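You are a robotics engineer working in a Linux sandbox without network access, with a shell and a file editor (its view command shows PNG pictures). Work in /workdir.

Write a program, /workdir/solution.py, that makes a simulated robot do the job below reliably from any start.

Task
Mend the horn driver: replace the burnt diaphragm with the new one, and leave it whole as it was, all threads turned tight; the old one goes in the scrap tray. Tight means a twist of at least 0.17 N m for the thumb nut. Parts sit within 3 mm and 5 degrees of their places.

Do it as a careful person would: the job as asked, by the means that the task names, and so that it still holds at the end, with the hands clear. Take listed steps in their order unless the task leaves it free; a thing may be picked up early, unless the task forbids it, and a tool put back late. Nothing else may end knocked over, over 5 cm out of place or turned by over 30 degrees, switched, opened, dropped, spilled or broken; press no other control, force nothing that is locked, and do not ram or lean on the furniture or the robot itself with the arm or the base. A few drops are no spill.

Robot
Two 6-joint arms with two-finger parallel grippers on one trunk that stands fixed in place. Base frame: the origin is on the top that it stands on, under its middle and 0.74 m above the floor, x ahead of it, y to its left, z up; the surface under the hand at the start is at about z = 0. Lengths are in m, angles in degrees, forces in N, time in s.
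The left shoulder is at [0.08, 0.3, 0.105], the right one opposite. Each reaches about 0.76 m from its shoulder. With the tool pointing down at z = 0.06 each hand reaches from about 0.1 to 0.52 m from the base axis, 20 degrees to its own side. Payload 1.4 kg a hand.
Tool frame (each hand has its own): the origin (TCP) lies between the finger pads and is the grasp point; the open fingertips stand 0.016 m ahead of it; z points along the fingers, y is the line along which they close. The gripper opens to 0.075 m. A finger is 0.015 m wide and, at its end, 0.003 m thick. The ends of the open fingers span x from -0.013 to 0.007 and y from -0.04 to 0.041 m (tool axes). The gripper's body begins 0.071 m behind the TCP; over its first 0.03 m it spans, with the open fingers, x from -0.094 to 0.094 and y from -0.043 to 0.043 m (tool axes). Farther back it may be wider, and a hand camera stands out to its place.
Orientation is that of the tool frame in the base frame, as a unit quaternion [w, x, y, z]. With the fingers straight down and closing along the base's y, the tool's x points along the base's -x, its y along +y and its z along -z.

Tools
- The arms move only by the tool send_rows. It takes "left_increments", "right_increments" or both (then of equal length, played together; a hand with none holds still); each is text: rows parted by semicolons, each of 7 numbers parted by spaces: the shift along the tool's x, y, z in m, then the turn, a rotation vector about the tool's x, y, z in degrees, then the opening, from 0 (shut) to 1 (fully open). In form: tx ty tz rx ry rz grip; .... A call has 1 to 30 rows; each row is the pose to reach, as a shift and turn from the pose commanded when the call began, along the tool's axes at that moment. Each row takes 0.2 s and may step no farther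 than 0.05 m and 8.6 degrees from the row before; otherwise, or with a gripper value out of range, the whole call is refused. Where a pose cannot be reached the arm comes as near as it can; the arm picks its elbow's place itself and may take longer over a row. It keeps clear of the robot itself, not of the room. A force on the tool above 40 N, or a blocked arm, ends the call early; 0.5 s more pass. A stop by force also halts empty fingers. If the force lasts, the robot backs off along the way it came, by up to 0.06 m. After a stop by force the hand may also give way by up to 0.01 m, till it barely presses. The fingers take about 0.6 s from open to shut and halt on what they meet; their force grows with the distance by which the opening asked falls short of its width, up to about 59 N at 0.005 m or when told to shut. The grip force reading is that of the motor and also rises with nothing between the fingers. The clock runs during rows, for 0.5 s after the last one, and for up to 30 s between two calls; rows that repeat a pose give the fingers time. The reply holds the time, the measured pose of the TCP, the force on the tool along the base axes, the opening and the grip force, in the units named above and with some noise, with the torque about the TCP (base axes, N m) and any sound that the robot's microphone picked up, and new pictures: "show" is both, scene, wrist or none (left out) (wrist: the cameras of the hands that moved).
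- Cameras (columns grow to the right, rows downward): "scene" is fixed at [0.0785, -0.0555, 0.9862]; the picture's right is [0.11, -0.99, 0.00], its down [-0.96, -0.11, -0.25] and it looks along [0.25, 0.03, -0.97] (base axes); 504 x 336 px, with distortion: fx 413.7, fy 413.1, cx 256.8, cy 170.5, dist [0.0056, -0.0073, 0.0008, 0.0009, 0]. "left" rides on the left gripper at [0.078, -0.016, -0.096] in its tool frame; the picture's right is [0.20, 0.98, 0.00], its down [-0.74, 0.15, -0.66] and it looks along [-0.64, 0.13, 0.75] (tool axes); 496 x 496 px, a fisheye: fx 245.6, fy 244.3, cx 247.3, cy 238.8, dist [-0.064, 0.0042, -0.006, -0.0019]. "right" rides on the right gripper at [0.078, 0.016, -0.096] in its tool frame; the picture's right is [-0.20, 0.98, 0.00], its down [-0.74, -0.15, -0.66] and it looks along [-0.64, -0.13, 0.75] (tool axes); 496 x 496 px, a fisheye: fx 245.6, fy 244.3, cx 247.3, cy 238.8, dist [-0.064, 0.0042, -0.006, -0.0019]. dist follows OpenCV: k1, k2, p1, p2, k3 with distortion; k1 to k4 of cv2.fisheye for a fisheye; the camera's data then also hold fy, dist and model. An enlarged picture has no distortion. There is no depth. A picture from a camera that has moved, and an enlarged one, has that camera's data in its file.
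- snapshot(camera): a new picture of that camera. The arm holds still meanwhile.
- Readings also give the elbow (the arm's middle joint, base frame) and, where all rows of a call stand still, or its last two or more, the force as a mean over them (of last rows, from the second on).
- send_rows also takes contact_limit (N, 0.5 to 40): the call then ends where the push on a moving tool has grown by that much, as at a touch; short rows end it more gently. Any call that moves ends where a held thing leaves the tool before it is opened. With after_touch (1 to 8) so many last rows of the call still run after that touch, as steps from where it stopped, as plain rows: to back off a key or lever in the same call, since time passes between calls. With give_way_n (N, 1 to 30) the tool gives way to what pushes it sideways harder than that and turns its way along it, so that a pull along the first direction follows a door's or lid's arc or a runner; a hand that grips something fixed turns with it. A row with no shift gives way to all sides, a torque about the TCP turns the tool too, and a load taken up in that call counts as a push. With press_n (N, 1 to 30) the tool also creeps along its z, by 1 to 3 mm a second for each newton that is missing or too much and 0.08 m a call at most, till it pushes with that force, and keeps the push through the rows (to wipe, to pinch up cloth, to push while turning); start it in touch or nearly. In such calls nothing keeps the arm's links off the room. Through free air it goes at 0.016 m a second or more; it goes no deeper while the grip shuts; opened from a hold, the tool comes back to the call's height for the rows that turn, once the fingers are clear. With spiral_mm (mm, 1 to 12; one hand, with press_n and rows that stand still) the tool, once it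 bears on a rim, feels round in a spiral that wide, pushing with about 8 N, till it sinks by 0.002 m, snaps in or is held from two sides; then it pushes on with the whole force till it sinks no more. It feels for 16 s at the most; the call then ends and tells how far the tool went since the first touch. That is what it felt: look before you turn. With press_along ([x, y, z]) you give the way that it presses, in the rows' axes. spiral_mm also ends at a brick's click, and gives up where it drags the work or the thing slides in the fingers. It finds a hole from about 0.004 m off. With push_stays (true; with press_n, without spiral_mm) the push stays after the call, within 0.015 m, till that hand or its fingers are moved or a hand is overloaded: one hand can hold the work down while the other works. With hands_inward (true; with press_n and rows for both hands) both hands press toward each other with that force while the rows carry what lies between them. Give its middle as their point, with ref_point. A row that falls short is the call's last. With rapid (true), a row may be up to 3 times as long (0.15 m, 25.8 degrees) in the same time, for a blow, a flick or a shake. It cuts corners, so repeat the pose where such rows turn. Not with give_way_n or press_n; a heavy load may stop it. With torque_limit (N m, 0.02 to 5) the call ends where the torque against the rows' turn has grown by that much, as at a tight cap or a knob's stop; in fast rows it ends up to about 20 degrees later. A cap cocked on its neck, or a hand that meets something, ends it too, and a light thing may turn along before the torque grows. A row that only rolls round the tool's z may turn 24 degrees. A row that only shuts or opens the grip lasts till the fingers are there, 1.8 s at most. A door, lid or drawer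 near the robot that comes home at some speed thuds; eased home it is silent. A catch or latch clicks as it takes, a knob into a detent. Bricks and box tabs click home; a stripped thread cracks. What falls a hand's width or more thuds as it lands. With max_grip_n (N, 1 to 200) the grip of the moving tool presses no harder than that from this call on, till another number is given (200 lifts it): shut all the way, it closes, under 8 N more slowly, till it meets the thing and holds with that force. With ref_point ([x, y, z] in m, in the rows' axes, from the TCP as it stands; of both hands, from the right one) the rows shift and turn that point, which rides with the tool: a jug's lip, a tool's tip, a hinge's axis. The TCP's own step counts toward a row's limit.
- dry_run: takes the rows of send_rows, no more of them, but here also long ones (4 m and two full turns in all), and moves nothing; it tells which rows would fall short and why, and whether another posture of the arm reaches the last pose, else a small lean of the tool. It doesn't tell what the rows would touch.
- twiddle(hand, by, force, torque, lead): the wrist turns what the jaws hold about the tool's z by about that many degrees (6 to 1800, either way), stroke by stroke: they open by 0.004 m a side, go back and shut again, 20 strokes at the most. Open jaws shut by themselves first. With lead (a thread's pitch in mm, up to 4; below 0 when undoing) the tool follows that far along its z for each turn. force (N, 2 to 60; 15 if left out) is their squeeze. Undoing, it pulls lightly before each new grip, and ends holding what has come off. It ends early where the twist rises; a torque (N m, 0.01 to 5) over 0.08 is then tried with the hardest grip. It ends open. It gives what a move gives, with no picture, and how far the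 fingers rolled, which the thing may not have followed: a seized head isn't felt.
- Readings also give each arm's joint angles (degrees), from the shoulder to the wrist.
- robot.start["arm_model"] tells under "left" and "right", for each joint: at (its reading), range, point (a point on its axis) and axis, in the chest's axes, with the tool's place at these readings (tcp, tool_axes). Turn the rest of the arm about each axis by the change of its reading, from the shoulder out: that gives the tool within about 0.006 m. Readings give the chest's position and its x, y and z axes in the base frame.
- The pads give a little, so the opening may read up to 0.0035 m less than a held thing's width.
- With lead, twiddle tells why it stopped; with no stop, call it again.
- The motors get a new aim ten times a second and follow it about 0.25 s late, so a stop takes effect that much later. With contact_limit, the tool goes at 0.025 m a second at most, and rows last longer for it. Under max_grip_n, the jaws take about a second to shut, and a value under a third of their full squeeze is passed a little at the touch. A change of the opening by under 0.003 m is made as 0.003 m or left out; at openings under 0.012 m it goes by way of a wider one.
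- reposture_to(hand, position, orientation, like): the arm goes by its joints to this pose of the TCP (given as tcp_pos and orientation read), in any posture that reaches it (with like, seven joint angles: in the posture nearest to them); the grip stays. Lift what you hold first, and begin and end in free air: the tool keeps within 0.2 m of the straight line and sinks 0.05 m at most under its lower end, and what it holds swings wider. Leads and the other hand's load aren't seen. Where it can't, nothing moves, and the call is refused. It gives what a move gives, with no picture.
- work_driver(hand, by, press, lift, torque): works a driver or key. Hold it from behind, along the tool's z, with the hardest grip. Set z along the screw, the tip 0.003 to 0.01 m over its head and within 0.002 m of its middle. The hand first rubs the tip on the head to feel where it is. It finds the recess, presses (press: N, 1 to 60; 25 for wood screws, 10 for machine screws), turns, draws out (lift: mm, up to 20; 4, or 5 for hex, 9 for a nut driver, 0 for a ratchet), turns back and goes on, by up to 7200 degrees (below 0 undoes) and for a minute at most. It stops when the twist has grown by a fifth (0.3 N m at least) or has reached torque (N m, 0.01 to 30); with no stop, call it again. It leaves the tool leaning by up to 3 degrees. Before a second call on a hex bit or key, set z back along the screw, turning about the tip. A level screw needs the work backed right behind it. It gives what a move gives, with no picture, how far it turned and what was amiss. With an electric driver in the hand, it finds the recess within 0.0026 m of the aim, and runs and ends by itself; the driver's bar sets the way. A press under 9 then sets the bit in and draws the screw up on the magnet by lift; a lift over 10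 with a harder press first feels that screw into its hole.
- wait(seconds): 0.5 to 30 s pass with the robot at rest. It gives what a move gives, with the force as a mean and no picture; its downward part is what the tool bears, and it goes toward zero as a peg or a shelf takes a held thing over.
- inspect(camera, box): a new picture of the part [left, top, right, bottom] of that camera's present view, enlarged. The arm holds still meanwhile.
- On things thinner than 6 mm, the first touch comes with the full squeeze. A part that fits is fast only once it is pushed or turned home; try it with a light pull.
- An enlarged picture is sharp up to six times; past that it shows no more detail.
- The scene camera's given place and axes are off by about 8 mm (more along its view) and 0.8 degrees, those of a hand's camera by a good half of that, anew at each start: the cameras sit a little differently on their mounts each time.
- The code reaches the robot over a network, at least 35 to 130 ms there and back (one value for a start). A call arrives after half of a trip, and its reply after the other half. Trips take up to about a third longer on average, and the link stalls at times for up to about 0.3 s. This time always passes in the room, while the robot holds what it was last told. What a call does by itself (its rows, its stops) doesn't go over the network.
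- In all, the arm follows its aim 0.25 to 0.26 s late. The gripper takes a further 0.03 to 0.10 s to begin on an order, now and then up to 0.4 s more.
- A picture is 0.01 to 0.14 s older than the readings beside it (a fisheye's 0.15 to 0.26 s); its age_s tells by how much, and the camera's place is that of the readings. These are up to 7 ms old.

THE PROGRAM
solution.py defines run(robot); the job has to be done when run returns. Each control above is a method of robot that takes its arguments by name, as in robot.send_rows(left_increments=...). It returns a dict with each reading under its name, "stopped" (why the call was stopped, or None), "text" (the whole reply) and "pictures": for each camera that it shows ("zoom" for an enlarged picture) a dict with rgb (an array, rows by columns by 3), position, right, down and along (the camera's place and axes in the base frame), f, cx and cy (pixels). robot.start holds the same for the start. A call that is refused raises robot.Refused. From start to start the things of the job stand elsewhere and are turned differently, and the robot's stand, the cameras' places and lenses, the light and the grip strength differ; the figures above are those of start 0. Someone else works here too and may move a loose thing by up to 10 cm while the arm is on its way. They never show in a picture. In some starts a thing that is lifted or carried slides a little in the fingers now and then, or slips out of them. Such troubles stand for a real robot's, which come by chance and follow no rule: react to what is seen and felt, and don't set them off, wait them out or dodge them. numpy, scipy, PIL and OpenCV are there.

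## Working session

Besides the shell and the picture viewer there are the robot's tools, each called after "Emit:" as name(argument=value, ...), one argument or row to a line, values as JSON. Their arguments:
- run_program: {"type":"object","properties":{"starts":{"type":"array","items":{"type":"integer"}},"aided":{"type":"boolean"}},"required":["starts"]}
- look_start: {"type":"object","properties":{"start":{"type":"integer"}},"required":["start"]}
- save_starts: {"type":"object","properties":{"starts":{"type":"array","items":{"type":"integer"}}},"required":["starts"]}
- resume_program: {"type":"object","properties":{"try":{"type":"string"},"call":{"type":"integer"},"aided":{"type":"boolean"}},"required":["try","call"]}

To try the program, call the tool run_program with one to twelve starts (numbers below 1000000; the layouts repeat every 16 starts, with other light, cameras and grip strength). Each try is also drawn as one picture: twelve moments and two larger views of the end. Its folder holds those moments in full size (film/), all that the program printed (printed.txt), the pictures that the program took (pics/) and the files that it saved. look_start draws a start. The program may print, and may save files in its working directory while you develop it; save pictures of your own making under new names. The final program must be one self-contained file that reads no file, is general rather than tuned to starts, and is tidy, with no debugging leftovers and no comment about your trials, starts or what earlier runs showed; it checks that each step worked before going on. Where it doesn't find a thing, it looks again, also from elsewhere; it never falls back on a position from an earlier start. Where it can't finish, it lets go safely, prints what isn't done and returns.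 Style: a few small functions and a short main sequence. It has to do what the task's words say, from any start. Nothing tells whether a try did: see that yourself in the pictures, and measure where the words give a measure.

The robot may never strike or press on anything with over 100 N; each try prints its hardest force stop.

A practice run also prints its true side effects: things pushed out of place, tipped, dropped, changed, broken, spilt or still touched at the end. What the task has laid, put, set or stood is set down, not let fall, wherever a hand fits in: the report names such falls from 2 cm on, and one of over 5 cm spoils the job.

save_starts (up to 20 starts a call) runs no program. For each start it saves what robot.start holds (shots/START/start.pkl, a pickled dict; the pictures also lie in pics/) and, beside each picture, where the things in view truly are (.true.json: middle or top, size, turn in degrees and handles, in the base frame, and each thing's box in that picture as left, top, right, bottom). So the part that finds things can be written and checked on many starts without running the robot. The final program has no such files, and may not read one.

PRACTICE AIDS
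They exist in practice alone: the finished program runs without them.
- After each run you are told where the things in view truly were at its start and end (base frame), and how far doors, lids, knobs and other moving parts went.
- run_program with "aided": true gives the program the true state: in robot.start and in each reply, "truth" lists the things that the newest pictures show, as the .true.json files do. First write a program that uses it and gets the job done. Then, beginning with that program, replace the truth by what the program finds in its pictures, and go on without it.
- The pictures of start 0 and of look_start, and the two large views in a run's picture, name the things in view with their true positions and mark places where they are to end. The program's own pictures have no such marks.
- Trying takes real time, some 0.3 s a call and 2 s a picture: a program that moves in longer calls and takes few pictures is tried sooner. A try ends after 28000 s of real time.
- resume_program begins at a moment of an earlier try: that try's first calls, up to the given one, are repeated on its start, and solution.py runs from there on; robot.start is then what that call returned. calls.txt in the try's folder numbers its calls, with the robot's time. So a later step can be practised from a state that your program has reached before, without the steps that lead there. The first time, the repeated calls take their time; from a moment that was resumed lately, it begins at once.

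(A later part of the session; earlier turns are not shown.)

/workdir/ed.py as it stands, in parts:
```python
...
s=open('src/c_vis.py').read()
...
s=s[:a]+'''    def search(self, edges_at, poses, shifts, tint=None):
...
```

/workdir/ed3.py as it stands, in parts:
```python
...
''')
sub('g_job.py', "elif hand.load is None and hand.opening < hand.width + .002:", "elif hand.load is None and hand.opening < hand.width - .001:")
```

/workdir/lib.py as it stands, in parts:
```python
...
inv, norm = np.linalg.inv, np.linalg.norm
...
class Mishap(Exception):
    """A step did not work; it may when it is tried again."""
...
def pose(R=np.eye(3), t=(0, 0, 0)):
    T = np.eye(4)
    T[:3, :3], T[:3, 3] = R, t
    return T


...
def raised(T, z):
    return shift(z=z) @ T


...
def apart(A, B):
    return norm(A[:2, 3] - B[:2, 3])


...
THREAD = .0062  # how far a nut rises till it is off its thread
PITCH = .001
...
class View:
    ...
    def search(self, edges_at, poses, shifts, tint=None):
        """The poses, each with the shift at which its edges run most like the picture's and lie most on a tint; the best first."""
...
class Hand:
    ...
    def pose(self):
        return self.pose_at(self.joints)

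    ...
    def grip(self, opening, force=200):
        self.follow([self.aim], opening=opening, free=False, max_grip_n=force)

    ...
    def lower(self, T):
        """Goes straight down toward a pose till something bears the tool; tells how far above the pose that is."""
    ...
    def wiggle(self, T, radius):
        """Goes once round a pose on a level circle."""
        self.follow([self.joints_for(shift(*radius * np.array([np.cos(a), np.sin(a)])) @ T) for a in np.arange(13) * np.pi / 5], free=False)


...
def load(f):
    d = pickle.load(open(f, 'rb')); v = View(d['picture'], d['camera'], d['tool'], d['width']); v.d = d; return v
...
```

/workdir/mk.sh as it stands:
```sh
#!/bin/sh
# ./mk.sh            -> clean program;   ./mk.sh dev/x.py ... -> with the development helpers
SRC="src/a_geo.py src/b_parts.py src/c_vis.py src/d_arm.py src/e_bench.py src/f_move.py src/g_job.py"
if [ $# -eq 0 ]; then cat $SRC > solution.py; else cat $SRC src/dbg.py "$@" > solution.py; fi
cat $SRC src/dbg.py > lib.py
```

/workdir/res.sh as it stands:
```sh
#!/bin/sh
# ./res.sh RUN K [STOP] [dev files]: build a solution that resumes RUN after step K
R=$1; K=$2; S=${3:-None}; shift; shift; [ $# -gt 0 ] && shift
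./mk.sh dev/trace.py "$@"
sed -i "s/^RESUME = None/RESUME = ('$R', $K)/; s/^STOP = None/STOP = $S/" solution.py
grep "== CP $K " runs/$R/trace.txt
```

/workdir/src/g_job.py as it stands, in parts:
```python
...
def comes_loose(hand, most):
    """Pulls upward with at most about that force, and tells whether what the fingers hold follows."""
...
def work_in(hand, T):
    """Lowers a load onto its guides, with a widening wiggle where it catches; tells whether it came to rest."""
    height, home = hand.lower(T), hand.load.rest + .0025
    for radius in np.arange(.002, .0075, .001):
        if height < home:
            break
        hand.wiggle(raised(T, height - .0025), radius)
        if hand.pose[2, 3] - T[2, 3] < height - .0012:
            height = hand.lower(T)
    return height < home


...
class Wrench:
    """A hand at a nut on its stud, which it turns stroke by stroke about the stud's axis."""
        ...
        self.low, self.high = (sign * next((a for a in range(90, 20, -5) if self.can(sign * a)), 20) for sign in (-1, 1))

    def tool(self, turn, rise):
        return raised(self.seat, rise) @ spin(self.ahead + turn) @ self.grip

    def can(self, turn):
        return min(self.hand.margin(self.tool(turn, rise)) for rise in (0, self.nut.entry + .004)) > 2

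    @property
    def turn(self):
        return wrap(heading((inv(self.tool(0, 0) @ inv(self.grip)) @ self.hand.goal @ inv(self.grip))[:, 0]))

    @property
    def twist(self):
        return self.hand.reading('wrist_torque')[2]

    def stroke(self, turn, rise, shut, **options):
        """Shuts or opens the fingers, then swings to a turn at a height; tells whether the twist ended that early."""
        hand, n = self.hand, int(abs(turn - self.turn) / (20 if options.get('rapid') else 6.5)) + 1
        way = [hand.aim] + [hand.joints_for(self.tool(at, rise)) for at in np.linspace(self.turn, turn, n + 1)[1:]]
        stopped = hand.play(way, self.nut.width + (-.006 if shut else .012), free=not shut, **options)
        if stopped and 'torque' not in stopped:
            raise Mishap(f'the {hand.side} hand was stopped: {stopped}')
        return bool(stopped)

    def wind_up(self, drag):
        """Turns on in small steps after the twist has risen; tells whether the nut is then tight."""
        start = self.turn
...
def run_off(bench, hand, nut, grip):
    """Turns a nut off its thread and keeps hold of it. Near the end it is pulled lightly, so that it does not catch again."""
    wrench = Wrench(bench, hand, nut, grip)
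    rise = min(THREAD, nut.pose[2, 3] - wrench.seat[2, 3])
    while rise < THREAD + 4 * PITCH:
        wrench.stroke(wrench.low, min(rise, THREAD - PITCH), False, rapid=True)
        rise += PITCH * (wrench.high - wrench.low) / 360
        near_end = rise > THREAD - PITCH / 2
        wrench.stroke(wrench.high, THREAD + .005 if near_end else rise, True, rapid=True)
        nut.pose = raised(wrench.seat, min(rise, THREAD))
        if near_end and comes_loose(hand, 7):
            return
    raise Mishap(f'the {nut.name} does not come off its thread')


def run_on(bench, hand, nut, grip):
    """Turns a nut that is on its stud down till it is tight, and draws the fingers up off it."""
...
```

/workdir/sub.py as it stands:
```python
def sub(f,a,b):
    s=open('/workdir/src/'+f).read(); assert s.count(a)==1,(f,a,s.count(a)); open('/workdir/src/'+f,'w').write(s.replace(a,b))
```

```bash
cd /workdir; grep -n "== STEP" runs/044_start17/trace.txt; awk '/== STEP 4/{p=1} p{print}' runs/044_start17/trace.txt | cut -c1-170 | head -70
```

```text
1:   0    0 == STEP 1 survey None
18:  38   49 == STEP 2 take_off thumb nut 1
49:  98  153 == STEP 3 take_off thumb nut 2
80: 167  263 == STEP 4 take_off thumb nut 3
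 167  263 == STEP 4 take_off thumb nut 3
 170  263  plan thumb nut 3 r turn 0 lean 0 [250.2 -31.4 76.0] t0.0 y-36.4
 174  275   grip 42 r [249.5 -31.3 139.3] F[ 0.1 -1.2 -0.6] Tz0.02 w41.6 
 177  277   sight r f25 0.61 [-0.6 1.6 -1.2] [0.06 0.05 0.11]
 178  277   fit thumb nut 3 on the driver f26 0.65 d[-0.4 -0.3 0.6] [249.8 -31.7 76.6] t0.5 y-36.6
 178  277   note thumb nut 3 on the driver [250.2 -31.4 76.6] t0.0 y-36.4
 182  285   stroke 90 1.1 [1.4 -0.8 4.0] r [251.6 -32.2 102.0] F[ 1.  -0.3  1.4] Tz-0.05 w24.0 
 184  291   stroke 90 1.6 [1.5 -0.8 4.6] r [251.6 -32.3 102.6] F[2.6 2.3 2.1] Tz-0.04 w24.0 
 186  296   stroke 90 2.1 [0.3 0.2 4.0] r [250.5 -31.3 102.0] F[2.3 0.9 0.3] Tz-0.05 w23.8 
 188  302   stroke 90 2.6 [1.3 -0.2 5.6] r [251.4 -31.8 103.6] F[0.4 0.2 2.2] Tz-0.04 w24.0 
 190  308   stroke 90 3.1 [-0.1 0.4 5.8] r [250.2 -31.2 103.8] F[0.7 2.8 1.1] Tz-0.05 w24.0 
 192  314   stroke 90 3.6 [2.3 -1.5 6.2] r [252.4 -33.0 104.2] F[ 0.2 -0.3  1.6] Tz-0.08 w24.0 
 194  320   stroke 90 4.1 [-0.1 0.5 5.5] r [250.2 -31.1 103.5] F[2.4 2.5 1.2] Tz-0.04 w23.8 
 196  326   stroke 90 4.6 [1.4 -1.0 7.4] r [251.6 -32.5 105.4] F[ 1.6  0.6 -0.2] Tz-0.03 w24.0 
 198  332   stroke 90 5.1 [-0.5 0.5 6.8] r [249.8 -31.1 104.8] F[0.9 0.  1.1] Tz-0.06 w23.8 
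 200  338   stroke 90 5.6 [1.2 -0.6 8.5] r [251.4 -32.1 106.5] F[1.3 2.  2.2] Tz-0.03 w24.0 
 202  344   stroke 90 11.2 [-0.8 0.4 8.1] r [249.7 -31.1 106.1] F[ 0.6  3.  -0.3] Tz-0.08 w23.8 
 206  347   pull False 106.1: 105.6/-3 105.7/-5 105.9/-7 105.5/4
 208  353   stroke 90 11.2 [-0.5 0.2 8.4] r [249.9 -31.3 106.4] F[ 2.4  2.5 -0.6] Tz-0.05 w23.8 
 211  356   pull False 106.4: 106.2/-7 106.5/-9 106.0/2
 213  362   STOP r [242.1 -25.3 106.2] F[-1.2  2.   2. ] Tz-0.04 w17.2 stopped in row 11 (right hand): the held thing left the tool; the commanded pose is now the measure
 213  362  MISHAP the right hand was stopped: stopped in row 11 (right hand): the held thing left the tool; the commanded pose is now the measured one
 217  366  RECOVERED l [281.7 298.1 163.2] F[-0.1  0.6 -0.6] Tz-0.02 w35.6  r [239.3 -23.9 105.6] F[ 0.2 -1.5 -0.8] Tz0.02 w17.0 
 220  366  plan thumb nut 3 r turn 0 lean 0 [250.2 -31.4 82.2] t0.0 y-36.4
 223  373   grip 42 r [250.7 -31.2 145.3] F[-0.8 -0.6 -0.3] Tz0.01 w42.0 
 226  375   sight r f27 0.62 [0.1 -0.3 0.3] [-0.01  0.01  0.24]
 227  375   fit thumb nut 3 on the driver f28 0.63 d[-0.3 -0.2 0.4] [249.9 -31.6 82.6] t0.6 y-33.7
 227  375   note thumb nut 3 on the driver [250.2 -31.4 82.6] t0.0 y-36.4
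 231  381   STOP r [257.2 -23.9 110.7] F[-0.9 -1.1 -0.5] Tz-0.07 w20.0 stopped in row 6 (right hand): the held thing left the tool; the commanded pose is now the measured
 231  381  MISHAP the right hand was stopped: stopped in row 6 (right hand): the held thing left the tool; the commanded pose is now the measured one
 235  386  RECOVERED l [282.2 298.3 164.1] F[0.2 0.2 0.3] Tz0.02 w35.6  r [259.7 -20.5 109.0] F[1.5 1.1 0.2] Tz-0.02 w17.2 
 238  386  plan thumb nut 3 r turn 0 lean 0 [250.2 -31.4 82.6] t0.0 y-36.4
 241  389   grip 42 r [249.0 -31.0 146.6] F[ 0.2 -0.2 -0.8] Tz-0.03 w42.2 
 244  391   sight r f29 0.58 [-1.0 1.4 -0.1] [-0.28  0.08 -0.23]
 245  391   fit thumb nut 3 on the driver f30 0.67 d[-0.4 -0.2 0.3] [249.8 -31.6 82.9] t0.7 y-34.4
 245  391   note thumb nut 3 on the driver [250.2 -31.4 82.9] t0.0 y-36.4
 249  397   STOP r [260.8 -22.4 107.4] F[-0.1 -0.7 -2.6] Tz-0.01 w17.6 stopped in row 6 (right hand): the held thing left the tool; the commanded pose is now the measured
 249  397  MISHAP the right hand was stopped: stopped in row 6 (right hand): the held thing left the tool; the commanded pose is now the measured one
 253  402  RECOVERED l [282.4 298.3 164.3] F[-0.5  0.5 -0.4] Tz-0.02 w35.6  r [262.7 -19.4 107.1] F[-0.2  0.7 -0.2] Tz0.01 w17.4 
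 256  402  plan thumb nut 3 r turn 0 lean 0 [250.2 -31.4 82.9] t0.0 y-36.4
 259  405   grip 42 r [248.6 -31.3 142.0] F[ 0.3  0.8 -0.6] Tz-0.01 w42.4 
 262  407   sight r f31 0.56 [1.0 -0.7 -0.4] [0.14 0.26 0.13]
 263  407   fit thumb nut 3 on the driver f32 0.59 d[-0.2 -0.1 -0.2] [250.0 -31.5 82.7] t0.8 y-32.5
 263  407   note thumb nut 3 on the driver [250.2 -31.4 82.7] t0.0 y-36.4
 267  413   STOP r [262.2 -22.8 108.9] F[ 0.4  0.5 -2. ] Tz-0.04 w16.6 stopped in row 6 (right hand): the held thing left the tool; the commanded pose is now the measured
 267  413  MISHAP the right hand was stopped: stopped in row 6 (right hand): the held thing left the tool; the commanded pose is now the measured one
 271  418  RECOVERED l [282.4 298.3 164.3] F[ 0.7 -0.3  0.2] Tz0.02 w35.6  r [263.9 -21.1 107.3] F[ 1.4  1.7 -0.4] Tz-0.05 w16.6 
 274  418  plan thumb nut 3 r turn 0 lean 0 [250.2 -31.4 82.7] t0.0 y-36.4
 277  421   grip 42 r [250.8 -31.5 146.0] F[ 0.1 -0.6  0. ] Tz0.03 w41.6 
 280  423   sight r f33 0.58 [0.1 -0.1 0.0] [0.01 0.06 0.12]
 281  423   fit thumb nut 3 on the driver f34 0.62 d[-0.2 -0.1 0.0] [250.0 -31.5 82.7] t0.8 y-32.5
 281  423   note thumb nut 3 on the driver [250.2 -31.4 82.7] t0.0 y-36.4
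 285  429   STOP r [262.3 -21.9 107.7] F[ 1.1  2.3 -0.6] Tz-0.23 w17.6 stopped in row 6 (right hand): the held thing left the tool; the commanded pose is now the measured
 285  429  MISHAP the right hand was stopped: stopped in row 6 (right hand): the held thing left the tool; the commanded pose is now the measured one
 289  434  RECOVERED l [282.5 298.3 164.4] F[0.  0.4 0.2] Tz-0.03 w35.6  r [263.7 -19.6 107.1] F[-1.9 -0.4 -0.5] Tz-0.04 w17.4 
 292  434  plan thumb nut 3 r turn 0 lean 0 [250.2 -31.4 82.7] t0.0 y-36.4
 295  437   grip 42 r [249.4 -32.8 144.0] F[ 0.   0.1 -0.2] Tz0.00 w42.4 
 298  440   sight r f35 0.47 [-0.5 0.5 -0.7] [-0.17  0.16 -0.03]
 299  440   fit thumb nut 3 on the driver f36 0.62 d[-0.3 -0.1 0.1] [250.0 -31.5 82.8] t0.9 y-32.1
 299  440   note thumb nut 3 on the driver [250.2 -31.4 82.8] t0.0 y-36.4
 303  446   STOP r [260.9 -22.5 108.1] F[-0.1 -0.5 -0.8] Tz-0.03 w16.6 stopped in row 5 (right hand): the held thing left the tool; the commanded pose is now the measured
 303  446  MISHAP the right hand was stopped: stopped in row 5 (right hand): the held thing left the tool; the commanded pose is now the measured one
 307  450  RECOVERED l [282.5 298.3 164.4] F[0.2 0.4 0.5] Tz0.00 w35.6  r [263.2 -20.6 107.8] F[ 0.3 -1.2 -0.3] Tz-0.01 w16.6 
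 310  450  plan thumb nut 3 r turn 0 lean 0 [250.2 -31.4 82.8] t0.0 y-36.4
 313  454   grip 42 r [249.3 -32.0 144.1] F[1.9 0.3 0.6] Tz-0.01 w41.6 
 316  456   sight r f37 0.48 [-0.0 0.4 0.1] [ 0.07 -0.06 -0.05]
 317  456   fit thumb nut 3 on the driver f38 0.61 d[-0.2 -0.1 0.1] [250.0 -31.5 82.9] t1.0 y-32.2
 317  456   note thumb nut 3 on the driver [250.2 -31.4 82.9] t0.0 y-36.4
 321  462   STOP r [262.4 -22.0 108.5] F[ 1.5  1.  -0.8] Tz-0.07 w17.6 stopped in row 6 (right hand): the held thing left the tool; the commanded pose is now the measured
 321  462  MISHAP the right hand was stopped: stopped in row 6 (right hand): the held thing left the tool; the commanded pose is now the measured one
```

```bash
cd /workdir; cat > t70.py <<'E'
import glob,re,sys
import numpy as np
# nut insertions: last lower/wiggle before first stroke in steps 9-11
rows=[]
for d in sorted(glob.glob('runs/0[34]*')):
    try: L=open(d+'/trace.txt').read().split('\n')
    except: continue
    step=''; last=None; nw=0
    for l in L:
        if '== STEP' in l: step=l; last=None; nw=0
        if 'screw_on' in step:
            if ' lower ' in l: last=l
            if ' wiggle ' in l: nw+=1; last=l if last is None else last; 
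            if ' stroke ' in l and last:
                m=re.search(r'lower (\S+) from \[(.*?)\] to \[(.*?)\]',last)
                if m:
                    to=np.array(m.group(3).split(),float); fr=np.array(m.group(2).split(),float)
                    rows.append((d[5:],float(m.group(1)),np.hypot(*to[:2]),nw, re.search(r'w(\d+\.\d)',l).group(1)))
                last=None; nw=0
print(len(rows))
a=np.array([r[1:4] for r in rows])
print('height',np.percentile(a[:,0],[0,5,50,95,100]),'off',np.percentile(a[:,1],[0,5,50,90,95,100]))
for r in rows:
    if r[3] or r[2]>2.5: print(r[0],'h%.1f off%.1f wig%d w%s'%r[1:])
E
python3 t70.py
```

```text
67
height [5.2  5.46 6.1  6.7  7.2 ] off [0.1        0.22485281 0.72111026 1.28367532 1.40034847 8.63307593]
030_start0 h6.6 off1.6 wig15 w22.7
030_start2 h6.5 off0.9 wig4 w22.6
030_start2 h5.8 off1.3 wig1 w22.4
030_start3 h5.7 off1.1 wig12 w22.6
030_start3 h6.3 off1.0 wig6 w22.4
030_start3 h5.8 off1.1 wig1 w22.4
030_start4 h5.6 off0.8 wig6 w24.0
030_start4 h6.5 off0.5 wig3 w22.7
031_start12 h5.8 off0.6 wig6 w22.6
031_start14 h6.1 off0.3 wig7 w22.1
031_start14 h5.4 off1.3 wig1 w23.8
031_start6 h6.1 off1.1 wig12 w22.6
031_start6 h5.9 off1.0 wig6 w23.7
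031_start7 h6.7 off0.1 wig2 w22.6
031_start8 h6.5 off0.4 wig1 w22.6
031_start8 h5.8 off0.5 wig3 w22.6
038_start18 h6.0 off0.8 wig6 w23.6
044_start19 h5.9 off0.6 wig3 w22.7
044_start20 h5.8 off0.7 wig1 w23.8
044_start21 h5.7 off0.3 wig1 w22.6
044_start21 h6.5 off0.4 wig1 w22.6
044_start23 h6.1 off8.6 wig6 w18.5
044_start24 h6.1 off0.6 wig4 w22.7
044_start25 h7.2 off0.4 wig1 w22.4
044_start26 h6.0 off0.9 wig2 w22.4
044_start26 h5.6 off0.8 wig1 w22.4
```

```bash
cd /workdir; awk '/== STEP 9/{p=1} p{print}' runs/044_start23/trace.txt | grep -v "stroke" | cut -c1-150 | awk '/MISHAP/{c++} c<2{print}' | tail -42; cat > t71.py <<'E'
import glob,re,sys
import numpy as np
from collections import defaultdict, Counter
# all insertions: sequences lower/wiggle per attempt
res=defaultdict(list)
for d in sorted(glob.glob('runs/03[0-9]*')+glob.glob('runs/04*')):
    try: L=open(d+'/trace.txt').read().split('\n')
    except: continue
    kind=None; seq=[]
    def flush():
        global seq
        if seq and kind:
            lows=[s for s in seq if s[0]=='L']; w=[s for s in seq if s[0]=='W']
            res[kind].append((d[5:],lows[-1][1],lows[-1][2],len(w),lows[0][1], max([s[2] for s in w],default=0)))
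        seq=[]
    for l in L:
        if '== STEP' in l:
            flush(); kind='nut' if 'screw_on' in l else 'cover' if 'put_on back' in l else 'ring' if 'put_on new' in l else None
        elif ' lower ' in l:
            m=re.search(r'lower (\S+) from \[(.*?)\] to \[(.*?)\]',l); to=np.array(m.group(3).split(),float)
            seq.append(('L',float(m.group(1)),np.hypot(*to[:2])))
        elif ' wiggle ' in l:
            m=re.search(r'wiggle (\S+) \[(.*?)\]',l); to=np.array(m.group(2).split(),float)
            seq.append(('W',to[2],np.hypot(*to[:2])))
        else: flush()
for k,v in res.items():
    home={'nut':8.7}.get(k,2.5)
    ok=[r for r in v if r[1]<home]; bad=[r for r in v if r[1]>=home]
    print(k,len(v),'ok',len(ok),'wiggles',sorted(Counter(r[3] for r in ok).items()),'off',np.round(np.percentile([r[2] for r in ok],[50,90,100]),1), 'sorted', sorted([round(r[2],1) for r in ok])[-4:])
    for r in bad: print('   bad',r[0],'h%.1f off%.1f n%d first%.1f maxoff%.1f'%r[1:])
E
python3 t71.py
```

```text
 629  821   fit thumb nut 1 lost f79 0.55 None
 632  836   grip 75 l [278.2 63.7 160.6] F[-0.5  0.  -0.1] Tz0.01 w74.9 
 634  837   cal l 0.68 [0.0 0.0 0.0]
 636  837   fit thumb nut 1 lost f83 0.42 None
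 637  837   fit thumb nut 1 lost f88 0.04 None
 638  837   fit thumb nut 1 lost f91 0.06 None
 639  837   fit thumb nut 1 lost f95 0.08 None
 640  837   fit thumb nut 1 lost f99 0.38 None
 644  854   cal r 0.73 [0.0 0.0 0.0]
 646  854   fit thumb nut 1 lost f105 0.19 None
 647  854   fit thumb nut 1 lost f107 0.45 None
 648  854   fit thumb nut 1 lost f111 0.17 None
 649  854   fit thumb nut 1 lost f117 0.30 None
 652  864   cal r 0.74 [0.1 0.1 -0.3]
 654  864   fit thumb nut 1 lost f121 0.08 None
 655  864   fit thumb nut 1 lost f125 0.10 None
 656  864   fit thumb nut 1 lost f128 0.12 None
 657  864   fit thumb nut 1 lost f132 0.17 None
 661  874   cal l 0.68 [0.0 0.0 0.0]
 663  874   fit thumb nut 1 lost f137 0.10 None
 664  874   fit thumb nut 1 lost f140 0.08 None
 665  874   fit thumb nut 1 lost f144 0.18 None
 666  874   fit thumb nut 1 lost f146 0.09 None
 667  874   fit thumb nut 1 lost f152 0.37 None
 668  874   fit thumb nut 1 lost f156 0.33 None
 669  874   fit thumb nut 1 lost f158 0.31 None
 670  874   fit thumb nut 1 lost f163 0.31 None
 673  895   cal l 0.68 [0.0 0.0 0.0]
 675  895   fit thumb nut 1 lost f167 0.51 None
 676  895   fit thumb nut 1 lost f172 0.05 None
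 677  895   fit thumb nut 1 lost f176 0.13 None
 678  895   fit thumb nut 1 lost f179 0.18 None
 682  913   cal r 0.74 [0.0 0.0 0.0]
 684  913   fit thumb nut 1 lost f185 0.16 None
 685  913   fit thumb nut 1 lost f187 0.30 None
 686  913   fit thumb nut 1 lost f192 0.37 None
 687  913   fit thumb nut 1 lost f194 0.18 None
 691  928   cal l 0.68 [0.0 0.0 0.0]
 693  928   fit thumb nut 1 lost f198 0.07 None
 694  928   fit thumb nut 1 lost f204 0.07 None
 695  928   fit thumb nut 1 lost f208 0.07 None
 696  928   fit thumb nut 1 lost f211 0.51 None
ring 26 ok 26 wiggles [(0, 26)] off [0.6 1.1 1.3] sorted [np.float64(1.1), np.float64(1.1), np.float64(1.2), np.float64(1.3)]
cover 35 ok 27 wiggles [(0, 24), (1, 1), (2, 2)] off [0.8 1.6 1.8] sorted [np.float64(1.6), np.float64(1.7), np.float64(1.7), np.float64(1.8)]
   bad 030_start0 h29.4 off0.7 n6 first29.4 maxoff5.3
   bad 030_start0 h28.2 off0.9 n6 first28.2 maxoff4.9
   bad 030_start0 h29.7 off0.7 n6 first29.7 maxoff4.1
   bad 030_start0 h29.3 off0.2 n6 first29.3 maxoff5.4
   bad 031_start12 h29.3 off1.1 n6 first29.3 maxoff7.8
   bad 031_start12 h29.5 off0.2 n6 first29.5 maxoff6.8
   bad 031_start13 h29.0 off1.6 n6 first29.0 maxoff8.0
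   bad 031_start7 h32.3 off1.4 n6 first32.3 maxoff0.6
nut 93 ok 79 wiggles [(0, 59), (1, 10), (2, 2), (3, 4), (4, 2), (6, 2)] off [0.8 1.4 8.6] sorted [np.float64(2.1), np.float64(2.3), np.float64(2.9), np.float64(8.6)]
   bad 030_start0 h12.4 off0.8 n6 first12.4 maxoff6.4
   bad 030_start0 h11.9 off0.9 n6 first11.9 maxoff6.7
   bad 030_start3 h11.6 off1.6 n6 first11.6 maxoff6.7
   bad 030_start3 h11.3 off3.1 n6 first11.3 maxoff4.7
   bad 030_start3 h12.4 off0.7 n6 first12.4 maxoff6.3
   bad 030_start4 h11.6 off1.4 n6 first11.6 maxoff1.7
   bad 031_start12 h12.2 off0.9 n6 first12.2 maxoff7.2
   bad 031_start14 h12.1 off1.3 n6 first12.1 maxoff7.3
   bad 031_start6 h12.1 off0.4 n6 first12.1 maxoff6.0
   bad 031_start6 h12.0 off1.2 n6 first12.0 maxoff8.2
   bad 037_start16 h12.6 off1.6 n0 first12.6 maxoff0.0
   bad 037_start16 h12.8 off0.6 n0 first12.8 maxoff0.0
   bad 037_start16 h13.0 off0.3 n0 first13.0 maxoff0.0
   bad 038_start18 h12.2 off2.2 n6 first12.2 maxoff4.2
```

```bash
cd /workdir; awk '/== STEP 9/{p=1} p{print}' runs/044_start23/trace.txt | cut -c1-150 | head -40; echo; grep -B12 -A4 "wiggle 7" runs/038_start18/trace.txt | cut -c1-140 | head -60
```

```text
 525  560 == STEP 9 screw_on thumb nut 1
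 525  560  plan thumb nut 1 r turn 0 lean 8 [237.7 -73.3 13.4] t0.0 y-0.4
 527  565   grip 42 r [237.2 -74.9 131.2] F[ 0.9 -0.2  0.9] Tz-0.02 w42.4 
 530  568   fit thumb nut 1 on the bench f54 0.73 d[-0.1 -0.9 -1.9] [237.6 -74.3 11.5] t0.4 y-0.8
 530  568   note thumb nut 1 on the bench [237.6 -74.3 11.5] t0.0 y-0.8
 533  572   grip 18 r [236.1 -74.4 33.5] F[-1.2  0.2  2. ] Tz0.02 w22.4 
 534  572   pull True 33.5: 36.9/-2
 537  575   fit thumb nut 1 in the hand f55 0.81 d[-0.1 -0.3 -0.3] [235.4 -75.3 31.1] t0.5 y-0.9
 537  575   held [2.0 -0.1 22.1] [-7.7   0.37] r [235.0 -76.0 53.3] F[-0.3  0.3 -1. ] Tz0.02 w22.4 
 541  581   sight r f56 0.70 [-0.7 1.1 1.5] [-0.03  0.2  -0.11]
 542  581   fit thumb nut 1 in the hand f57 0.81 d[0.0 -0.0 0.1] [421.1 -16.1 112.6] t3.0 y-14.5
 542  581   held [2.0 -0.1 22.0] [-7.63  0.51] r [419.6 -17.4 134.6] F[-2.2 -1.2 -1.8] Tz0.00 w22.4 
 549  586   sight r f58 0.63 [1.3 -1.0 -0.7] [0.25 0.15 0.15]
 550  586   fit thumb nut 1 in the hand f59 0.71 d[-0.1 -0.1 0.1] [418.5 -19.2 88.6] t0.4 y-14.2
 550  586   held [2.1 -0.1 21.9] [-7.66  0.55] r [418.0 -19.7 110.6] F[ 1.1  0.7 -1.4] Tz-0.01 w22.4 
 558  594   lower 12.6 from [-1.0 -0.6 16.1] to [0.6 0.6 12.6] r [419.4 -18.9 110.6] F[1.9 1.4 3.7] Tz-0.03 w22.4 
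 559  597   wiggle 2.0 [1.1 2.4 2.6]
 560  600   wiggle 3.0 [1.7 5.7 3.4]
 561  603   wiggle 4.0 [2.7 5.8 3.1]
 562  606   wiggle 5.0 [0.8 8.0 3.3]
 563  610   wiggle 6.0 [2.8 10.6 1.7]
 564  613   wiggle 7.0 [3.2 9.1 0.9]
 567  616   lower 6.1 from [3.2 9.1 11.0] to [2.7 8.2 6.1] r [421.5 -11.3 104.1] F[1.9 2.8 3.6] Tz-0.04 w22.4 
 569  624   stroke -90 3.7 [0.4 -1.0 5.1] r [419.1 -19.3 103.1] F[1.7 2.  1.8] Tz0.00 w18.5 
 571  633   stroke -90 3.3 [-1.8 0.4 4.2] r [417.0 -17.8 102.2] F[1.2 0.9 0. ] Tz0.02 w18.5 
 573  642   stroke -90 2.8 [-2.1 -0.2 3.9] r [416.6 -18.6 101.9] F[1.3 1.5 0.1] Tz0.01 w18.5 
 575  651   stroke -90 2.4 [-2.2 -0.0 2.4] r [416.6 -18.3 100.4] F[-0.1 -0.4 -0.6] Tz0.02 w18.5 
 577  660   stroke -90 1.9 [-2.0 -0.2 2.5] r [416.8 -18.5 100.5] F[1.6 0.5 0.2] Tz0.01 w18.5 
 579  669   stroke -90 1.4 [-2.3 -1.7 1.3] r [416.6 -20.0 99.3] F[ 0.4 -0.1  0. ] Tz-0.01 w18.5 
 581  678   stroke -90 1.0 [-2.1 -0.5 2.2] r [416.7 -18.9 100.2] F[3.5 1.9 0.4] Tz0.00 w18.5 
 583  687   stroke -90 0.5 [-2.7 0.9 1.6] r [416.0 -17.5 99.6] F[2.5 1.7 0.7] Tz0.03 w18.5 
 585  696   stroke -90 0.1 [-2.4 0.0 1.9] r [416.4 -18.3 99.9] F[-0.5  0.9 -0.1] Tz0.02 w18.5 
 587  705   stroke -90 -0.4 [-4.4 -2.1 -1.7] r [414.6 -20.3 96.3] F[-0.7  0.7 -0.5] Tz0.03 w18.5 
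 589  714   stroke -90 -0.8 [-3.3 -0.2 1.0] r [415.4 -18.5 99.0] F[3.4 2.  1. ] Tz0.01 w18.5 
 591  723   stroke -90 -1.3 [-3.1 0.2 0.3] r [415.7 -18.1 98.3] F[ 0.5 -1.1 -0.4] Tz0.01 w18.5 
 593  732   stroke -90 -1.8 [-3.1 1.2 0.3] r [415.6 -17.2 98.3] F[-0.6 -0.6 -0.9] Tz0.01 w18.5 
 595  741   stroke -90 -2.0 [-4.0 -0.8 -0.3] r [414.8 -19.2 97.7] F[2.  2.  0.5] Tz0.01 w18.5 
 597  750   stroke -90 -2.0 [-4.4 -0.7 0.9] r [414.5 -19.0 98.9] F[3.2 1.8 1.4] Tz0.04 w18.5 
 599  759   stroke -90 -2.0 [-5.2 -1.6 -1.6] r [413.9 -19.8 96.4] F[-1.3 -0.6 -1.2] Tz0.03 w18.5 
 601  768   stroke -90 -2.0 [-3.6 -0.7 0.3] r [415.2 -19.0 98.3] F[ 0.9 -0.7  0. ] Tz0.01 w18.5 

 811 1240   sight l f179 0.70 [1.5 -0.4 -1.1] [-0.18 -0.28 -0.08]
 812 1240   fit thumb nut 2 in the hand f180 0.70 d[-0.1 0.1 0.2] [249.0 -2.4 110.8] t0.1 y-171.7
 812 1240   held [-1.1 0.3 20.1] [-0.72 -0.16] l [248.0 -1.3 130.9] F[-1.4  2.  -1.1] Tz0.01 w23.8 
 816 1244   sight l f181 0.72 [-0.6 1.0 -0.9] [0.16 0.24 0.02]
 817 1244   fit thumb nut 2 in the hand f182 0.66 d[-0.0 0.0 0.1] [246.4 -0.4 91.8] t0.1 y-171.6
 817 1244   held [-1.1 0.2 20.1] [-0.67 -0.17] l [245.5 0.7 111.9] F[-0.1 -1.4  0.7] Tz-0.02 w23.8 
 825 1251   lower 12.2 from [-0.7 0.9 14.8] to [0.7 -2.1 12.2] l [247.0 -2.0 108.3] F[ 0.6 -2.   6. ] Tz-0.03 w23.8 
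 826 1254   wiggle 2.0 [2.2 -0.9 3.0]
 827 1258   wiggle 3.0 [2.1 0.9 3.1]
 828 1261   wiggle 4.0 [1.1 0.7 2.8]
 829 1264   wiggle 5.0 [1.8 1.9 2.9]
 830 1267   wiggle 6.0 [2.9 1.9 2.9]
 831 1270   wiggle 7.0 [2.3 3.5 2.8]
 834 1273   sight l f183 0.71 [0.4 -0.1 0.2] [-0.06 -0.17  0.05]
 835 1273   fit thumb nut 2 in the hand f184 0.68 d[0.0 -0.1 -0.2] [247.3 -1.7 95.1] t0.4 y-170.8
 835 1273   held [-1.2 0.2 20.2] [-0.95 -0.09] l [246.4 -0.3 115.3] F[-0.9  1.1 -0.2] Tz-0.03 w23.8 
 841 1279   lower 6.0 from [-0.4 -0.4 15.3] to [0.3 -0.7 6.0] l [246.6 -0.5 102.2] F[ 1.8 -3.4  7.5] Tz-0.01 w23.8 
```

```bash
cd /workdir; cat > ed4.py <<'E'
from sub import sub
sub('g_job.py', '''    height, home = hand.lower(T), hand.load.rest + .0025
    for radius in np.arange(.002, .0075, .001):
        if height < home:
            break
        hand.wiggle(raised(T, height - .0025), radius)
        if hand.pose[2, 3] - T[2, 3] < height - .0012:
            height = hand.lower(T)
    return height < home
''', '''    height, home = hand.lower(T), hand.load.rest + .0025
    for radius in (.002, .003, .004, .005):
        if height < home or apart(hand.pose, T) > .0055:
            break
        hand.wiggle(raised(T, height - .0025), radius)
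        if hand.pose[2, 3] - T[2, 3] < height - .0012:
            height = hand.lower(T)
    return height < home and apart(hand.pose, T) < .004
''')
sub('g_job.py', '''with a widening wiggle where it catches; tells whether it came to rest."""''', '''with a widening wiggle where it catches; tells whether it came to rest on them."""''')
sub('g_job.py', '''    @property
    def twist(self):
''', '''    @property
    def rise(self):
        return (self.hand.pose @ inv(self.grip))[2, 3] - self.seat[2, 3]

    @property
    def twist(self):
''')
sub('g_job.py', '''            raise Mishap(f'the {hand.side} hand was stopped: {stopped}')
        return bool(stopped)
''', '''            raise Mishap(f'the {hand.side} hand was stopped: {stopped}')
        if hand.width < self.nut.width - .004:
            raise Mishap(f'the {self.nut.name} is not between the fingers')
        return bool(stopped)
''')
sub('g_job.py', '''    """Turns a nut off its thread and keeps hold of it. Near the end it is pulled lightly, so that it does not catch again."""
    wrench = Wrench(bench, hand, nut, grip)
    rise = min(THREAD, nut.pose[2, 3] - wrench.seat[2, 3])
    while rise < THREAD + 4 * PITCH:
        wrench.stroke(wrench.low, min(rise, THREAD - PITCH), False, rapid=True)
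        rise += PITCH * (wrench.high - wrench.low) / 360
        near_end = rise > THREAD - PITCH / 2
        wrench.stroke(wrench.high, THREAD + .005 if near_end else rise, True, rapid=True)
        nut.pose = raised(wrench.seat, min(rise, THREAD))
        if near_end and comes_loose(hand, 7):
            return
    raise Mishap(f'the {nut.name} does not come off its thread')
''', '''    """Turns a nut off its thread and keeps hold of it. Near the end it is pulled lightly, so that it does not catch again."""
    wrench = Wrench(bench, hand, nut, grip)
    rise, near_end = min(THREAD, nut.pose[2, 3] - wrench.seat[2, 3]), THREAD - PITCH
    hand.grip(nut.width - .006)
    while not (rise > near_end and comes_loose(hand, 7)):
        if rise > THREAD + 4 * PITCH:
            raise Mishap(f'the {nut.name} does not come off its thread')
        wrench.stroke(wrench.low, min(rise, near_end), False, rapid=True)
        rise += PITCH * (wrench.high - wrench.low) / 360
        nut.pose = raised(wrench.seat, min(rise, THREAD))
        if rise > near_end:
            wrench.stroke(wrench.high, wrench.rise + .006, True, torque_limit=.15)
        else:
            wrench.stroke(wrench.high, rise, True, rapid=True)
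''')
E
python3 ed4.py; grep -h -B3 -A1 "pull True" runs/044_start2[0-6]/trace.txt | grep -E "stroke|pull" | cut -c1-130 | head -50
```

```text
  71  139   stroke 90 11.2 [-1.1 3.9 7.4] r [287.6 -54.8 105.4] F[1.  3.4 0.4] Tz-0.03 w22.0 
  75  142   pull False 105.4: 105.1/-4 105.3/-6 105.4/-7 104.8/4
  77  148   stroke 90 11.2 [1.5 -1.9 11.8] r [290.0 -60.3 109.8] F[0.7 0.3 0. ] Tz-0.03 w22.3 
  78  149   pull True 109.8: 114.3/-1
 151  263   stroke 90 11.2 [0.7 0.2 4.6] l [203.5 -6.0 102.6] F[ 1.7 -1.9 -1.6] Tz-0.02 w22.6 
 154  266   pull False 102.6: 102.3/-5 102.5/-9 102.1/3
 156  272   stroke 90 11.2 [-0.5 -0.4 11.2] l [202.1 -6.4 109.2] F[ 1.7 -2.7  0.2] Tz-0.02 w22.3 
 157  273   pull True 109.2: 114.5/-3
 213  386   stroke 90 11.2 [-0.9 1.2 7.8] r [199.6 -105.3 105.8] F[-0.6  2.9 -0.6] Tz-0.08 w22.3 
 216  388   pull False 105.8: 105.6/-6 105.7/-8 105.3/2
 218  394   stroke 90 11.2 [-0.9 1.5 10.9] r [199.6 -105.2 108.9] F[ 0.4  1.4 -0.6] Tz-0.02 w22.3 
 219  395   pull True 108.9: 114.1/-2
 250  430   pull True 94.0: 97.4/-4
 284  468   pull True 74.4: 76.9/-1 79.9/-2
 399  526   pull True 24.3: 28.0/-0
 481  575   pull True 46.4: 47.6/-3 51.7/-3
 524  622   pull True 31.2: 35.3/-1
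 596  800   pull True 31.6: 35.3/-0
 667  990   pull True 31.6: 36.3/-2
  69  127   stroke 90 11.2 [-0.4 1.0 8.0] r [289.4 -43.6 106.0] F[-0.1  0.5  0.1] Tz-0.07 w22.2 
  74  132   pull False 106.0: 106.0/-2 106.2/-6 106.4/-6 106.5/-7 105.8/3
  76  138   stroke 90 11.2 [-2.1 3.0 10.1] r [287.8 -42.0 108.1] F[1.  2.2 0.3] Tz-0.03 w22.2 
  77  138   pull True 108.1: 112.3/-2
 148  249   stroke 90 11.2 [-0.7 -1.2 5.3] l [192.8 -17.4 103.3] F[ 1.  -1.9 -1.9] Tz-0.07 w22.6 
 151  252   pull False 103.3: 103.0/-4 103.3/-7 102.8/4
 153  257   stroke 90 11.2 [-1.0 -1.6 10.6] l [192.2 -17.6 108.6] F[ 0.6 -2.4 -0.2] Tz-0.01 w22.6 
 154  258   pull True 108.6: 112.2/-2
 206  361   stroke 90 11.2 [-2.3 1.0 7.0] r [214.8 -112.8 105.0] F[ 1.1  3.8 -2.3] Tz-0.05 w22.2 
 209  364   pull False 105.0: 104.7/-3 104.9/-7 104.6/3
 211  370   stroke 90 11.2 [-1.8 0.5 10.3] r [215.3 -113.5 108.3] F[ 0.1  2.9 -0.1] Tz-0.03 w22.2 
 212  371   pull True 108.3: 112.6/-1
 243  404   pull True 95.6: 99.2/-3
 277  442   pull True 76.3: 79.7/-0
 361  487   pull True 28.0: 31.9/-1
 447  536   pull True 48.1: 48.7/-4 51.3/-3
 491  580   pull True 31.7: 37.1/-1
 594  782   pull True 31.3: 34.3/-2
 663  968   pull True 31.7: 35.1/-2
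  72  126   stroke 90 11.2 [-3.5 3.0 7.7] r [416.9 -17.2 105.6] F[-1.9  2.1 -0.4] Tz-0.04 w22.1 
  78  131   pull False 105.6: 106.0/-3 105.4/-5 105.8/-6 106.3/-5 106.5/-8 106.1/1
  80  137   stroke 90 11.2 [-2.0 2.1 10.3] r [418.3 -18.2 108.2] F[2.7 3.  0.4] Tz-0.02 w22.1 
  81  138   pull True 108.2: 113.8/-1
 136  243   stroke 90 11.2 [0.2 1.3 5.4] l [332.0 31.8 103.3] F[ 2.3 -1.1 -1.2] Tz-0.04 w23.9 
 140  246   pull False 103.3: 103.3/-6 103.4/-6 103.5/-8 103.2/2
 142  252   stroke 90 11.2 [-1.2 0.6 10.9] l [330.6 31.5 108.9] F[-0.7 -0.3 -0.2] Tz-0.04 w23.9 
 143  253   pull True 108.9: 116.5/-1
 195  353   stroke 90 11.2 [-2.2 3.5 6.9] r [330.1 -65.4 104.9] F[-0.5  0.5 -1. ] Tz-0.08 w22.4 
 198  356   pull False 104.9: 105.0/-6 105.3/-9 104.6/2
 200  362   stroke 90 11.2 [-1.3 1.9 9.0] r [330.9 -67.0 107.0] F[ 1.9  1.9 -0.1] Tz-0.05 w22.4 
 201  363   pull True 107.0: 110.2/-2
```

```bash
cd /workdir; ./res.sh 044_start17 3 4
```

```text
 167  263 == CP 3 call 167
```

Emit:
resume_program(
  try="044_start17",
  call=167,
)

```text
start 17: the program ran to its end; ended at 418 s after 81 calls; force stops 0; side effects: none; picture: runs/046_start17/film.png
truly, at the start (base frame, m): horn driver magnet middle [0.297, -0.009, 0.05], turned -125.0 degrees; new diaphragm middle [0.122, 0.143, 0.023], turned -55.0 degrees; back cover middle [0.304, -0.014, 0.078], turned -125.0 degrees; thumb nut middle [0.344, -0.042, 0.086], turned -125.0 degrees; thumb nut middle [0.302, 0.049, 0.086], turned -125.0 degrees; thumb nut middle [0.244, -0.033, 0.086], turned -125.0 degrees; scrap top [0.33, -0.245, 0.016], turned -90.0 degrees; orange band t-shirt middle [0.394, 0.395, 0.04], its own corners (two of the hem, then the upper outer ends) [[0.396,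 0.325, 0.001], [0.362, 0.404, 0.002], [0.491, 0.406, 0.001], [0.324, 0.337, 0.001]], the middle of its top edge [0.451, 0.468, 0.009], 16% lying open; scrap tray middle [0.33, -0.245, 0.025], turned -90.0 degrees; yellow patch lead middle [0.391, -0.395, 0.003]; yellow patch plug middle [0.257, -0.381, 0.007], turned -101.0 degrees; green patch lead middle [0.391, -0.46, 0.003]; yellow patch plug middle [0.257, -0.409, 0.007], turned -167.0 degrees; green patch plug middle [0.257, -0.446, 0.007], turned -127.0 degrees; green patch plug middle [0.257, -0.474, 0.007], turned -100.0 degrees; horn driver leaflet middle [0.612, -0.06, 0.133], turned -74.0 degrees
truly, at the end (base frame, m): horn driver magnet middle [0.296, -0.009, 0.05], turned -125.0 degrees; new diaphragm middle [0.122, 0.143, 0.023], turned -55.0 degrees; back cover middle [0.304, -0.015, 0.078], turned -125.0 degrees; thumb nut middle [0.234, -0.162, 0.022], turned 151.0 degrees; thumb nut middle [0.181, 0.087, 0.022], turned 93.0 degrees; thumb nut middle [0.177, -0.102, 0.022], turned -27.0 degrees; scrap top [0.33, -0.245, 0.016], turned -90.0 degrees; scrap tray middle [0.33, -0.245, 0.025], turned -90.0 degrees; yellow patch plug middle [0.257, -0.381, 0.007], turned -101.0 degrees; yellow patch plug middle [0.257, -0.409, 0.007], turned -167.0 degrees; orange band t-shirt middle [0.394, 0.395, 0.04], its own corners (two of the hem, then the upper outer ends) [[0.396, 0.325, 0.001], [0.362, 0.404, 0.002], [0.491, 0.406, 0.001], [0.324, 0.337, 0.001]], the middle of its top edge [0.451, 0.468, 0.009], 16% lying open; green patch plug middle [0.257, -0.446, 0.007], turned -127.0 degrees; yellow patch lead middle [0.391, -0.395, 0.003]; green patch plug middle [0.257, -0.474, 0.007], turned -100.0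 degrees; green patch lead middle [0.391, -0.46, 0.003]; blue patch lead middle [0.05, -0.465, 0.003]
Not done: take off the back cover; scrap the burnt diaphragm; put on the new diaphragm; put on the back cover; tighten the thumb nut 1; tighten the thumb nut 2; tighten the thumb nut 3; see that the burnt diaphragm is still in the tray
```

```bash
cd /workdir; cut -c1-150 runs/046_start17/trace.txt | head -50; grep -n "near_end\|def work_in" src/g_job.py
```

```text
 167  263 == STEP 4 take_off thumb nut 3
 170  263  plan thumb nut 3 r turn 0 lean 0 [250.2 -31.4 76.0] t0.0 y-36.4
 174  275   grip 42 r [249.6 -31.3 138.9] F[-1.  -0.6 -0.9] Tz0.00 w41.6 
 177  277   sight r f1 0.63 [-1.0 1.7 -1.6] [0.11 0.01 0.13]
 178  277   fit thumb nut 3 on the driver f2 0.83 d[-0.2 -0.2 0.4] [250.0 -31.6 76.4] t0.4 y-36.4
 178  277   note thumb nut 3 on the driver [250.2 -31.4 76.4] t0.0 y-36.4
 184  283   grip 18 r [249.7 -30.5 98.5] F[-1.3 -2.1  0.5] Tz-0.07 w24.0 
 186  288   stroke 90 0.9 [1.2 -1.0 3.9] r [251.3 -32.4 101.9] F[1.8 1.8 2.5] Tz-0.04 w23.8 
 188  294   stroke 90 1.4 [0.4 -0.2 4.7] r [250.7 -31.8 102.7] F[0.9 1.5 2.6] Tz-0.03 w23.8 
 190  299   stroke 90 1.9 [1.1 -0.8 4.3] r [251.2 -32.3 102.3] F[ 0.4 -0.3  1.1] Tz-0.02 w23.8 
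 192  305   stroke 90 2.4 [0.5 -0.2 3.7] r [250.8 -31.7 101.7] F[0.  1.1 1.1] Tz-0.03 w23.8 
 194  312   stroke 90 2.9 [0.9 -0.5 4.1] r [251.1 -32.0 102.1] F[-0.2 -0.5  1.1] Tz-0.04 w23.8 
 196  317   stroke 90 3.4 [-0.4 0.4 5.0] r [249.9 -31.3 103.0] F[2.1 1.8 2.1] Tz-0.05 w23.8 
 198  323   stroke 90 3.9 [1.0 -0.7 6.4] r [251.1 -32.2 104.4] F[1.4 1.5 2.8] Tz-0.04 w23.8 
 200  329   stroke 90 4.4 [-0.6 0.4 6.6] r [249.8 -31.2 104.6] F[1.9 2.  1.3] Tz-0.08 w23.6 
 202  335   stroke 90 4.9 [0.6 -0.4 6.7] r [250.8 -31.9 104.7] F[1.4 1.6 2.5] Tz-0.06 w23.2 
 204  346   stroke 90 10.8 [-0.8 -0.1 7.7] r [249.8 -31.4 105.7] F[ 0.8  0.3 -2. ] Tz-0.03 w22.4 
 208  350   pull False 105.7: 105.9/-5 106.1/-7 106.2/-8 105.7/4
 210  361   stroke 90 10.1 [-0.3 -0.3 7.1] r [250.2 -31.7 105.1] F[ 0.7  0.6 -0.7] Tz-0.03 w22.4 
 214  364   pull False 105.1: 105.1/-4 105.4/-6 105.5/-8 104.8/4
 216  377   stroke 90 10.3 [-0.7 0.0 7.2] r [249.8 -31.3 105.2] F[ 0.8 -0.2 -0.6] Tz-0.04 w22.4 
 220  380   pull False 105.2: 105.2/-4 105.5/-5 105.6/-9 105.3/5
 222  390   stroke 90 11.3 [-0.9 0.1 9.3] r [249.5 -31.2 107.3] F[ 0.8  1.  -0.4] Tz-0.01 w22.4 
 224  392   pull True 107.3: 110.0/-2 113.8/-2
 227  394   fit thumb nut 3 in the hand f3 0.84 d[0.9 -0.7 -0.9] [248.6 -34.0 105.0] t1.9 y31.1
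 227  394   held [1.3 0.1 22.9] [ 0.6  -0.56] r [248.0 -33.0 127.9] F[-1.  -0.5 -1.2] Tz0.04 w22.4 
 232  399  set_down [182.0 -96.0 12.0] t0.0 y-28.1
 235  402   fit thumb nut 3 in the hand f4 0.77 d[-0.1 -0.3 0.1] [181.0 -97.1 42.4] t0.4 y-28.4
 235  402   held [1.4 0.1 22.7] [ 0.43 -0.42] r [181.0 -95.4 65.1] F[ 0.6 -0.3 -0.1] Tz0.00 w22.4 
 240  407   lower -0.5 from [-1.6 -0.6 7.9] to [0.4 -0.5 -0.5] r [182.5 -94.9 34.2] F[ 0.   2.  10.1] Tz-0.04 w22.4 
 242  409   grip 36 r [183.4 -94.5 35.2] F[-0.2  1.7 -0.9] Tz-0.01 w36.2 
 242  409   note thumb nut 3 on the bench [182.4 -96.5 11.5] t0.0 y-28.1
 245  411   fit thumb nut 3 on the bench f5 0.80 d[-0.2 -1.1 0.6] [182.2 -97.6 12.1] t0.5 y-28.5
 245  411   note thumb nut 3 on the bench [182.2 -97.6 12.1] t0.0 y-28.5
 245  411 == CP 4 call 245
 245  411  MISHAP stop
132:def work_in(hand, T):
221:    rise, near_end = min(THREAD, nut.pose[2, 3] - wrench.seat[2, 3]), THREAD - PITCH
223:    while not (rise > near_end and comes_loose(hand, 7)):
226:        wrench.stroke(wrench.low, min(rise, near_end), False, rapid=True)
229:        if rise > near_end:
```

```bash
cd /workdir; python3 - <<'E'
from sub import sub
sub('g_job.py','wrench.rise + .006','wrench.rise + .008')
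E
./res.sh 044_start17 3 4; sed -i 's/wrench.rise + .008/wrench.rise + .000/' solution.py; grep -c "wrench.rise + .000" solution.py
```

```text
 167  263 == CP 3 call 167
1
```

Emit:
resume_program(
  try="044_start17",
  call=167,
)

```text
start 17: the program ran to its end; ended at 397 s after 68 calls; force stops 0; side effects: none; picture: runs/047_start17/film.png
truly, at the start (base frame, m): horn driver magnet middle [0.297, -0.009, 0.05], turned -125.0 degrees; new diaphragm middle [0.122, 0.143, 0.023], turned -55.0 degrees; back cover middle [0.304, -0.014, 0.078], turned -125.0 degrees; thumb nut middle [0.344, -0.042, 0.086], turned -125.0 degrees; thumb nut middle [0.302, 0.049, 0.086], turned -125.0 degrees; thumb nut middle [0.244, -0.033, 0.086], turned -125.0 degrees; scrap top [0.33, -0.245, 0.016], turned -90.0 degrees; orange band t-shirt middle [0.394, 0.395, 0.04], its own corners (two of the hem, then the upper outer ends) [[0.396, 0.325, 0.001], [0.362, 0.404, 0.002], [0.491, 0.406, 0.001], [0.324, 0.337, 0.001]], the middle of its top edge [0.451, 0.468, 0.009], 16% lying open; scrap tray middle [0.33, -0.245, 0.025], turned -90.0 degrees; yellow patch lead middle [0.391, -0.395, 0.003]; yellow patch plug middle [0.257, -0.381, 0.007], turned -101.0 degrees; green patch lead middle [0.391, -0.46, 0.003]; yellow patch plug middle [0.257, -0.409, 0.007], turned -167.0 degrees; green patch plug middle [0.257, -0.446, 0.007], turned -127.0 degrees; green patch plug middle [0.257, -0.474, 0.007], turned -100.0 degrees; horn driver leaflet middle [0.612, -0.06, 0.133], turned -74.0 degrees
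truly, at the end (base frame, m): horn driver magnet middle [0.296, -0.009, 0.05], turned -125.0 degrees; new diaphragm middle [0.122, 0.143, 0.023], turned -55.0 degrees; back cover middle [0.304, -0.015, 0.078], turned -125.0 degrees; thumb nut middle [0.234, -0.162, 0.022], turned 151.0 degrees; thumb nut middle [0.181, 0.087, 0.022], turned 93.0 degrees; thumb nut middle [0.177, -0.104, 0.022], turned 173.0 degrees; scrap top [0.33, -0.245, 0.016], turned -90.0 degrees; scrap tray middle [0.33, -0.245, 0.025], turned -90.0 degrees; yellow patch plug middle [0.257, -0.381, 0.007], turned -101.0 degrees; yellow patch plug middle [0.257, -0.409, 0.007], turned -167.0 degrees; orange band t-shirt middle [0.394, 0.395, 0.04], its own corners (two of the hem, then the upper outer ends) [[0.396, 0.325, 0.001], [0.362, 0.404, 0.002], [0.491, 0.406, 0.001], [0.324, 0.337, 0.001]], the middle of its top edge [0.451, 0.468, 0.009], 16% lying open; green patch plug middle [0.257, -0.446, 0.007], turned -127.0 degrees; yellow patch lead middle [0.391, -0.395, 0.003]; green patch plug middle [0.257, -0.474, 0.007], turned -100.0 degrees; green patch lead middle [0.391, -0.46, 0.003]; blue patch lead middle [0.05, -0.465, 0.003]
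Not done: take off the back cover; scrap the burnt diaphragm; put on the new diaphragm; put on the back cover; tighten the thumb nut 1; tighten the thumb nut 2; tighten the thumb nut 3; see that the burnt diaphragm is still in the tray
```

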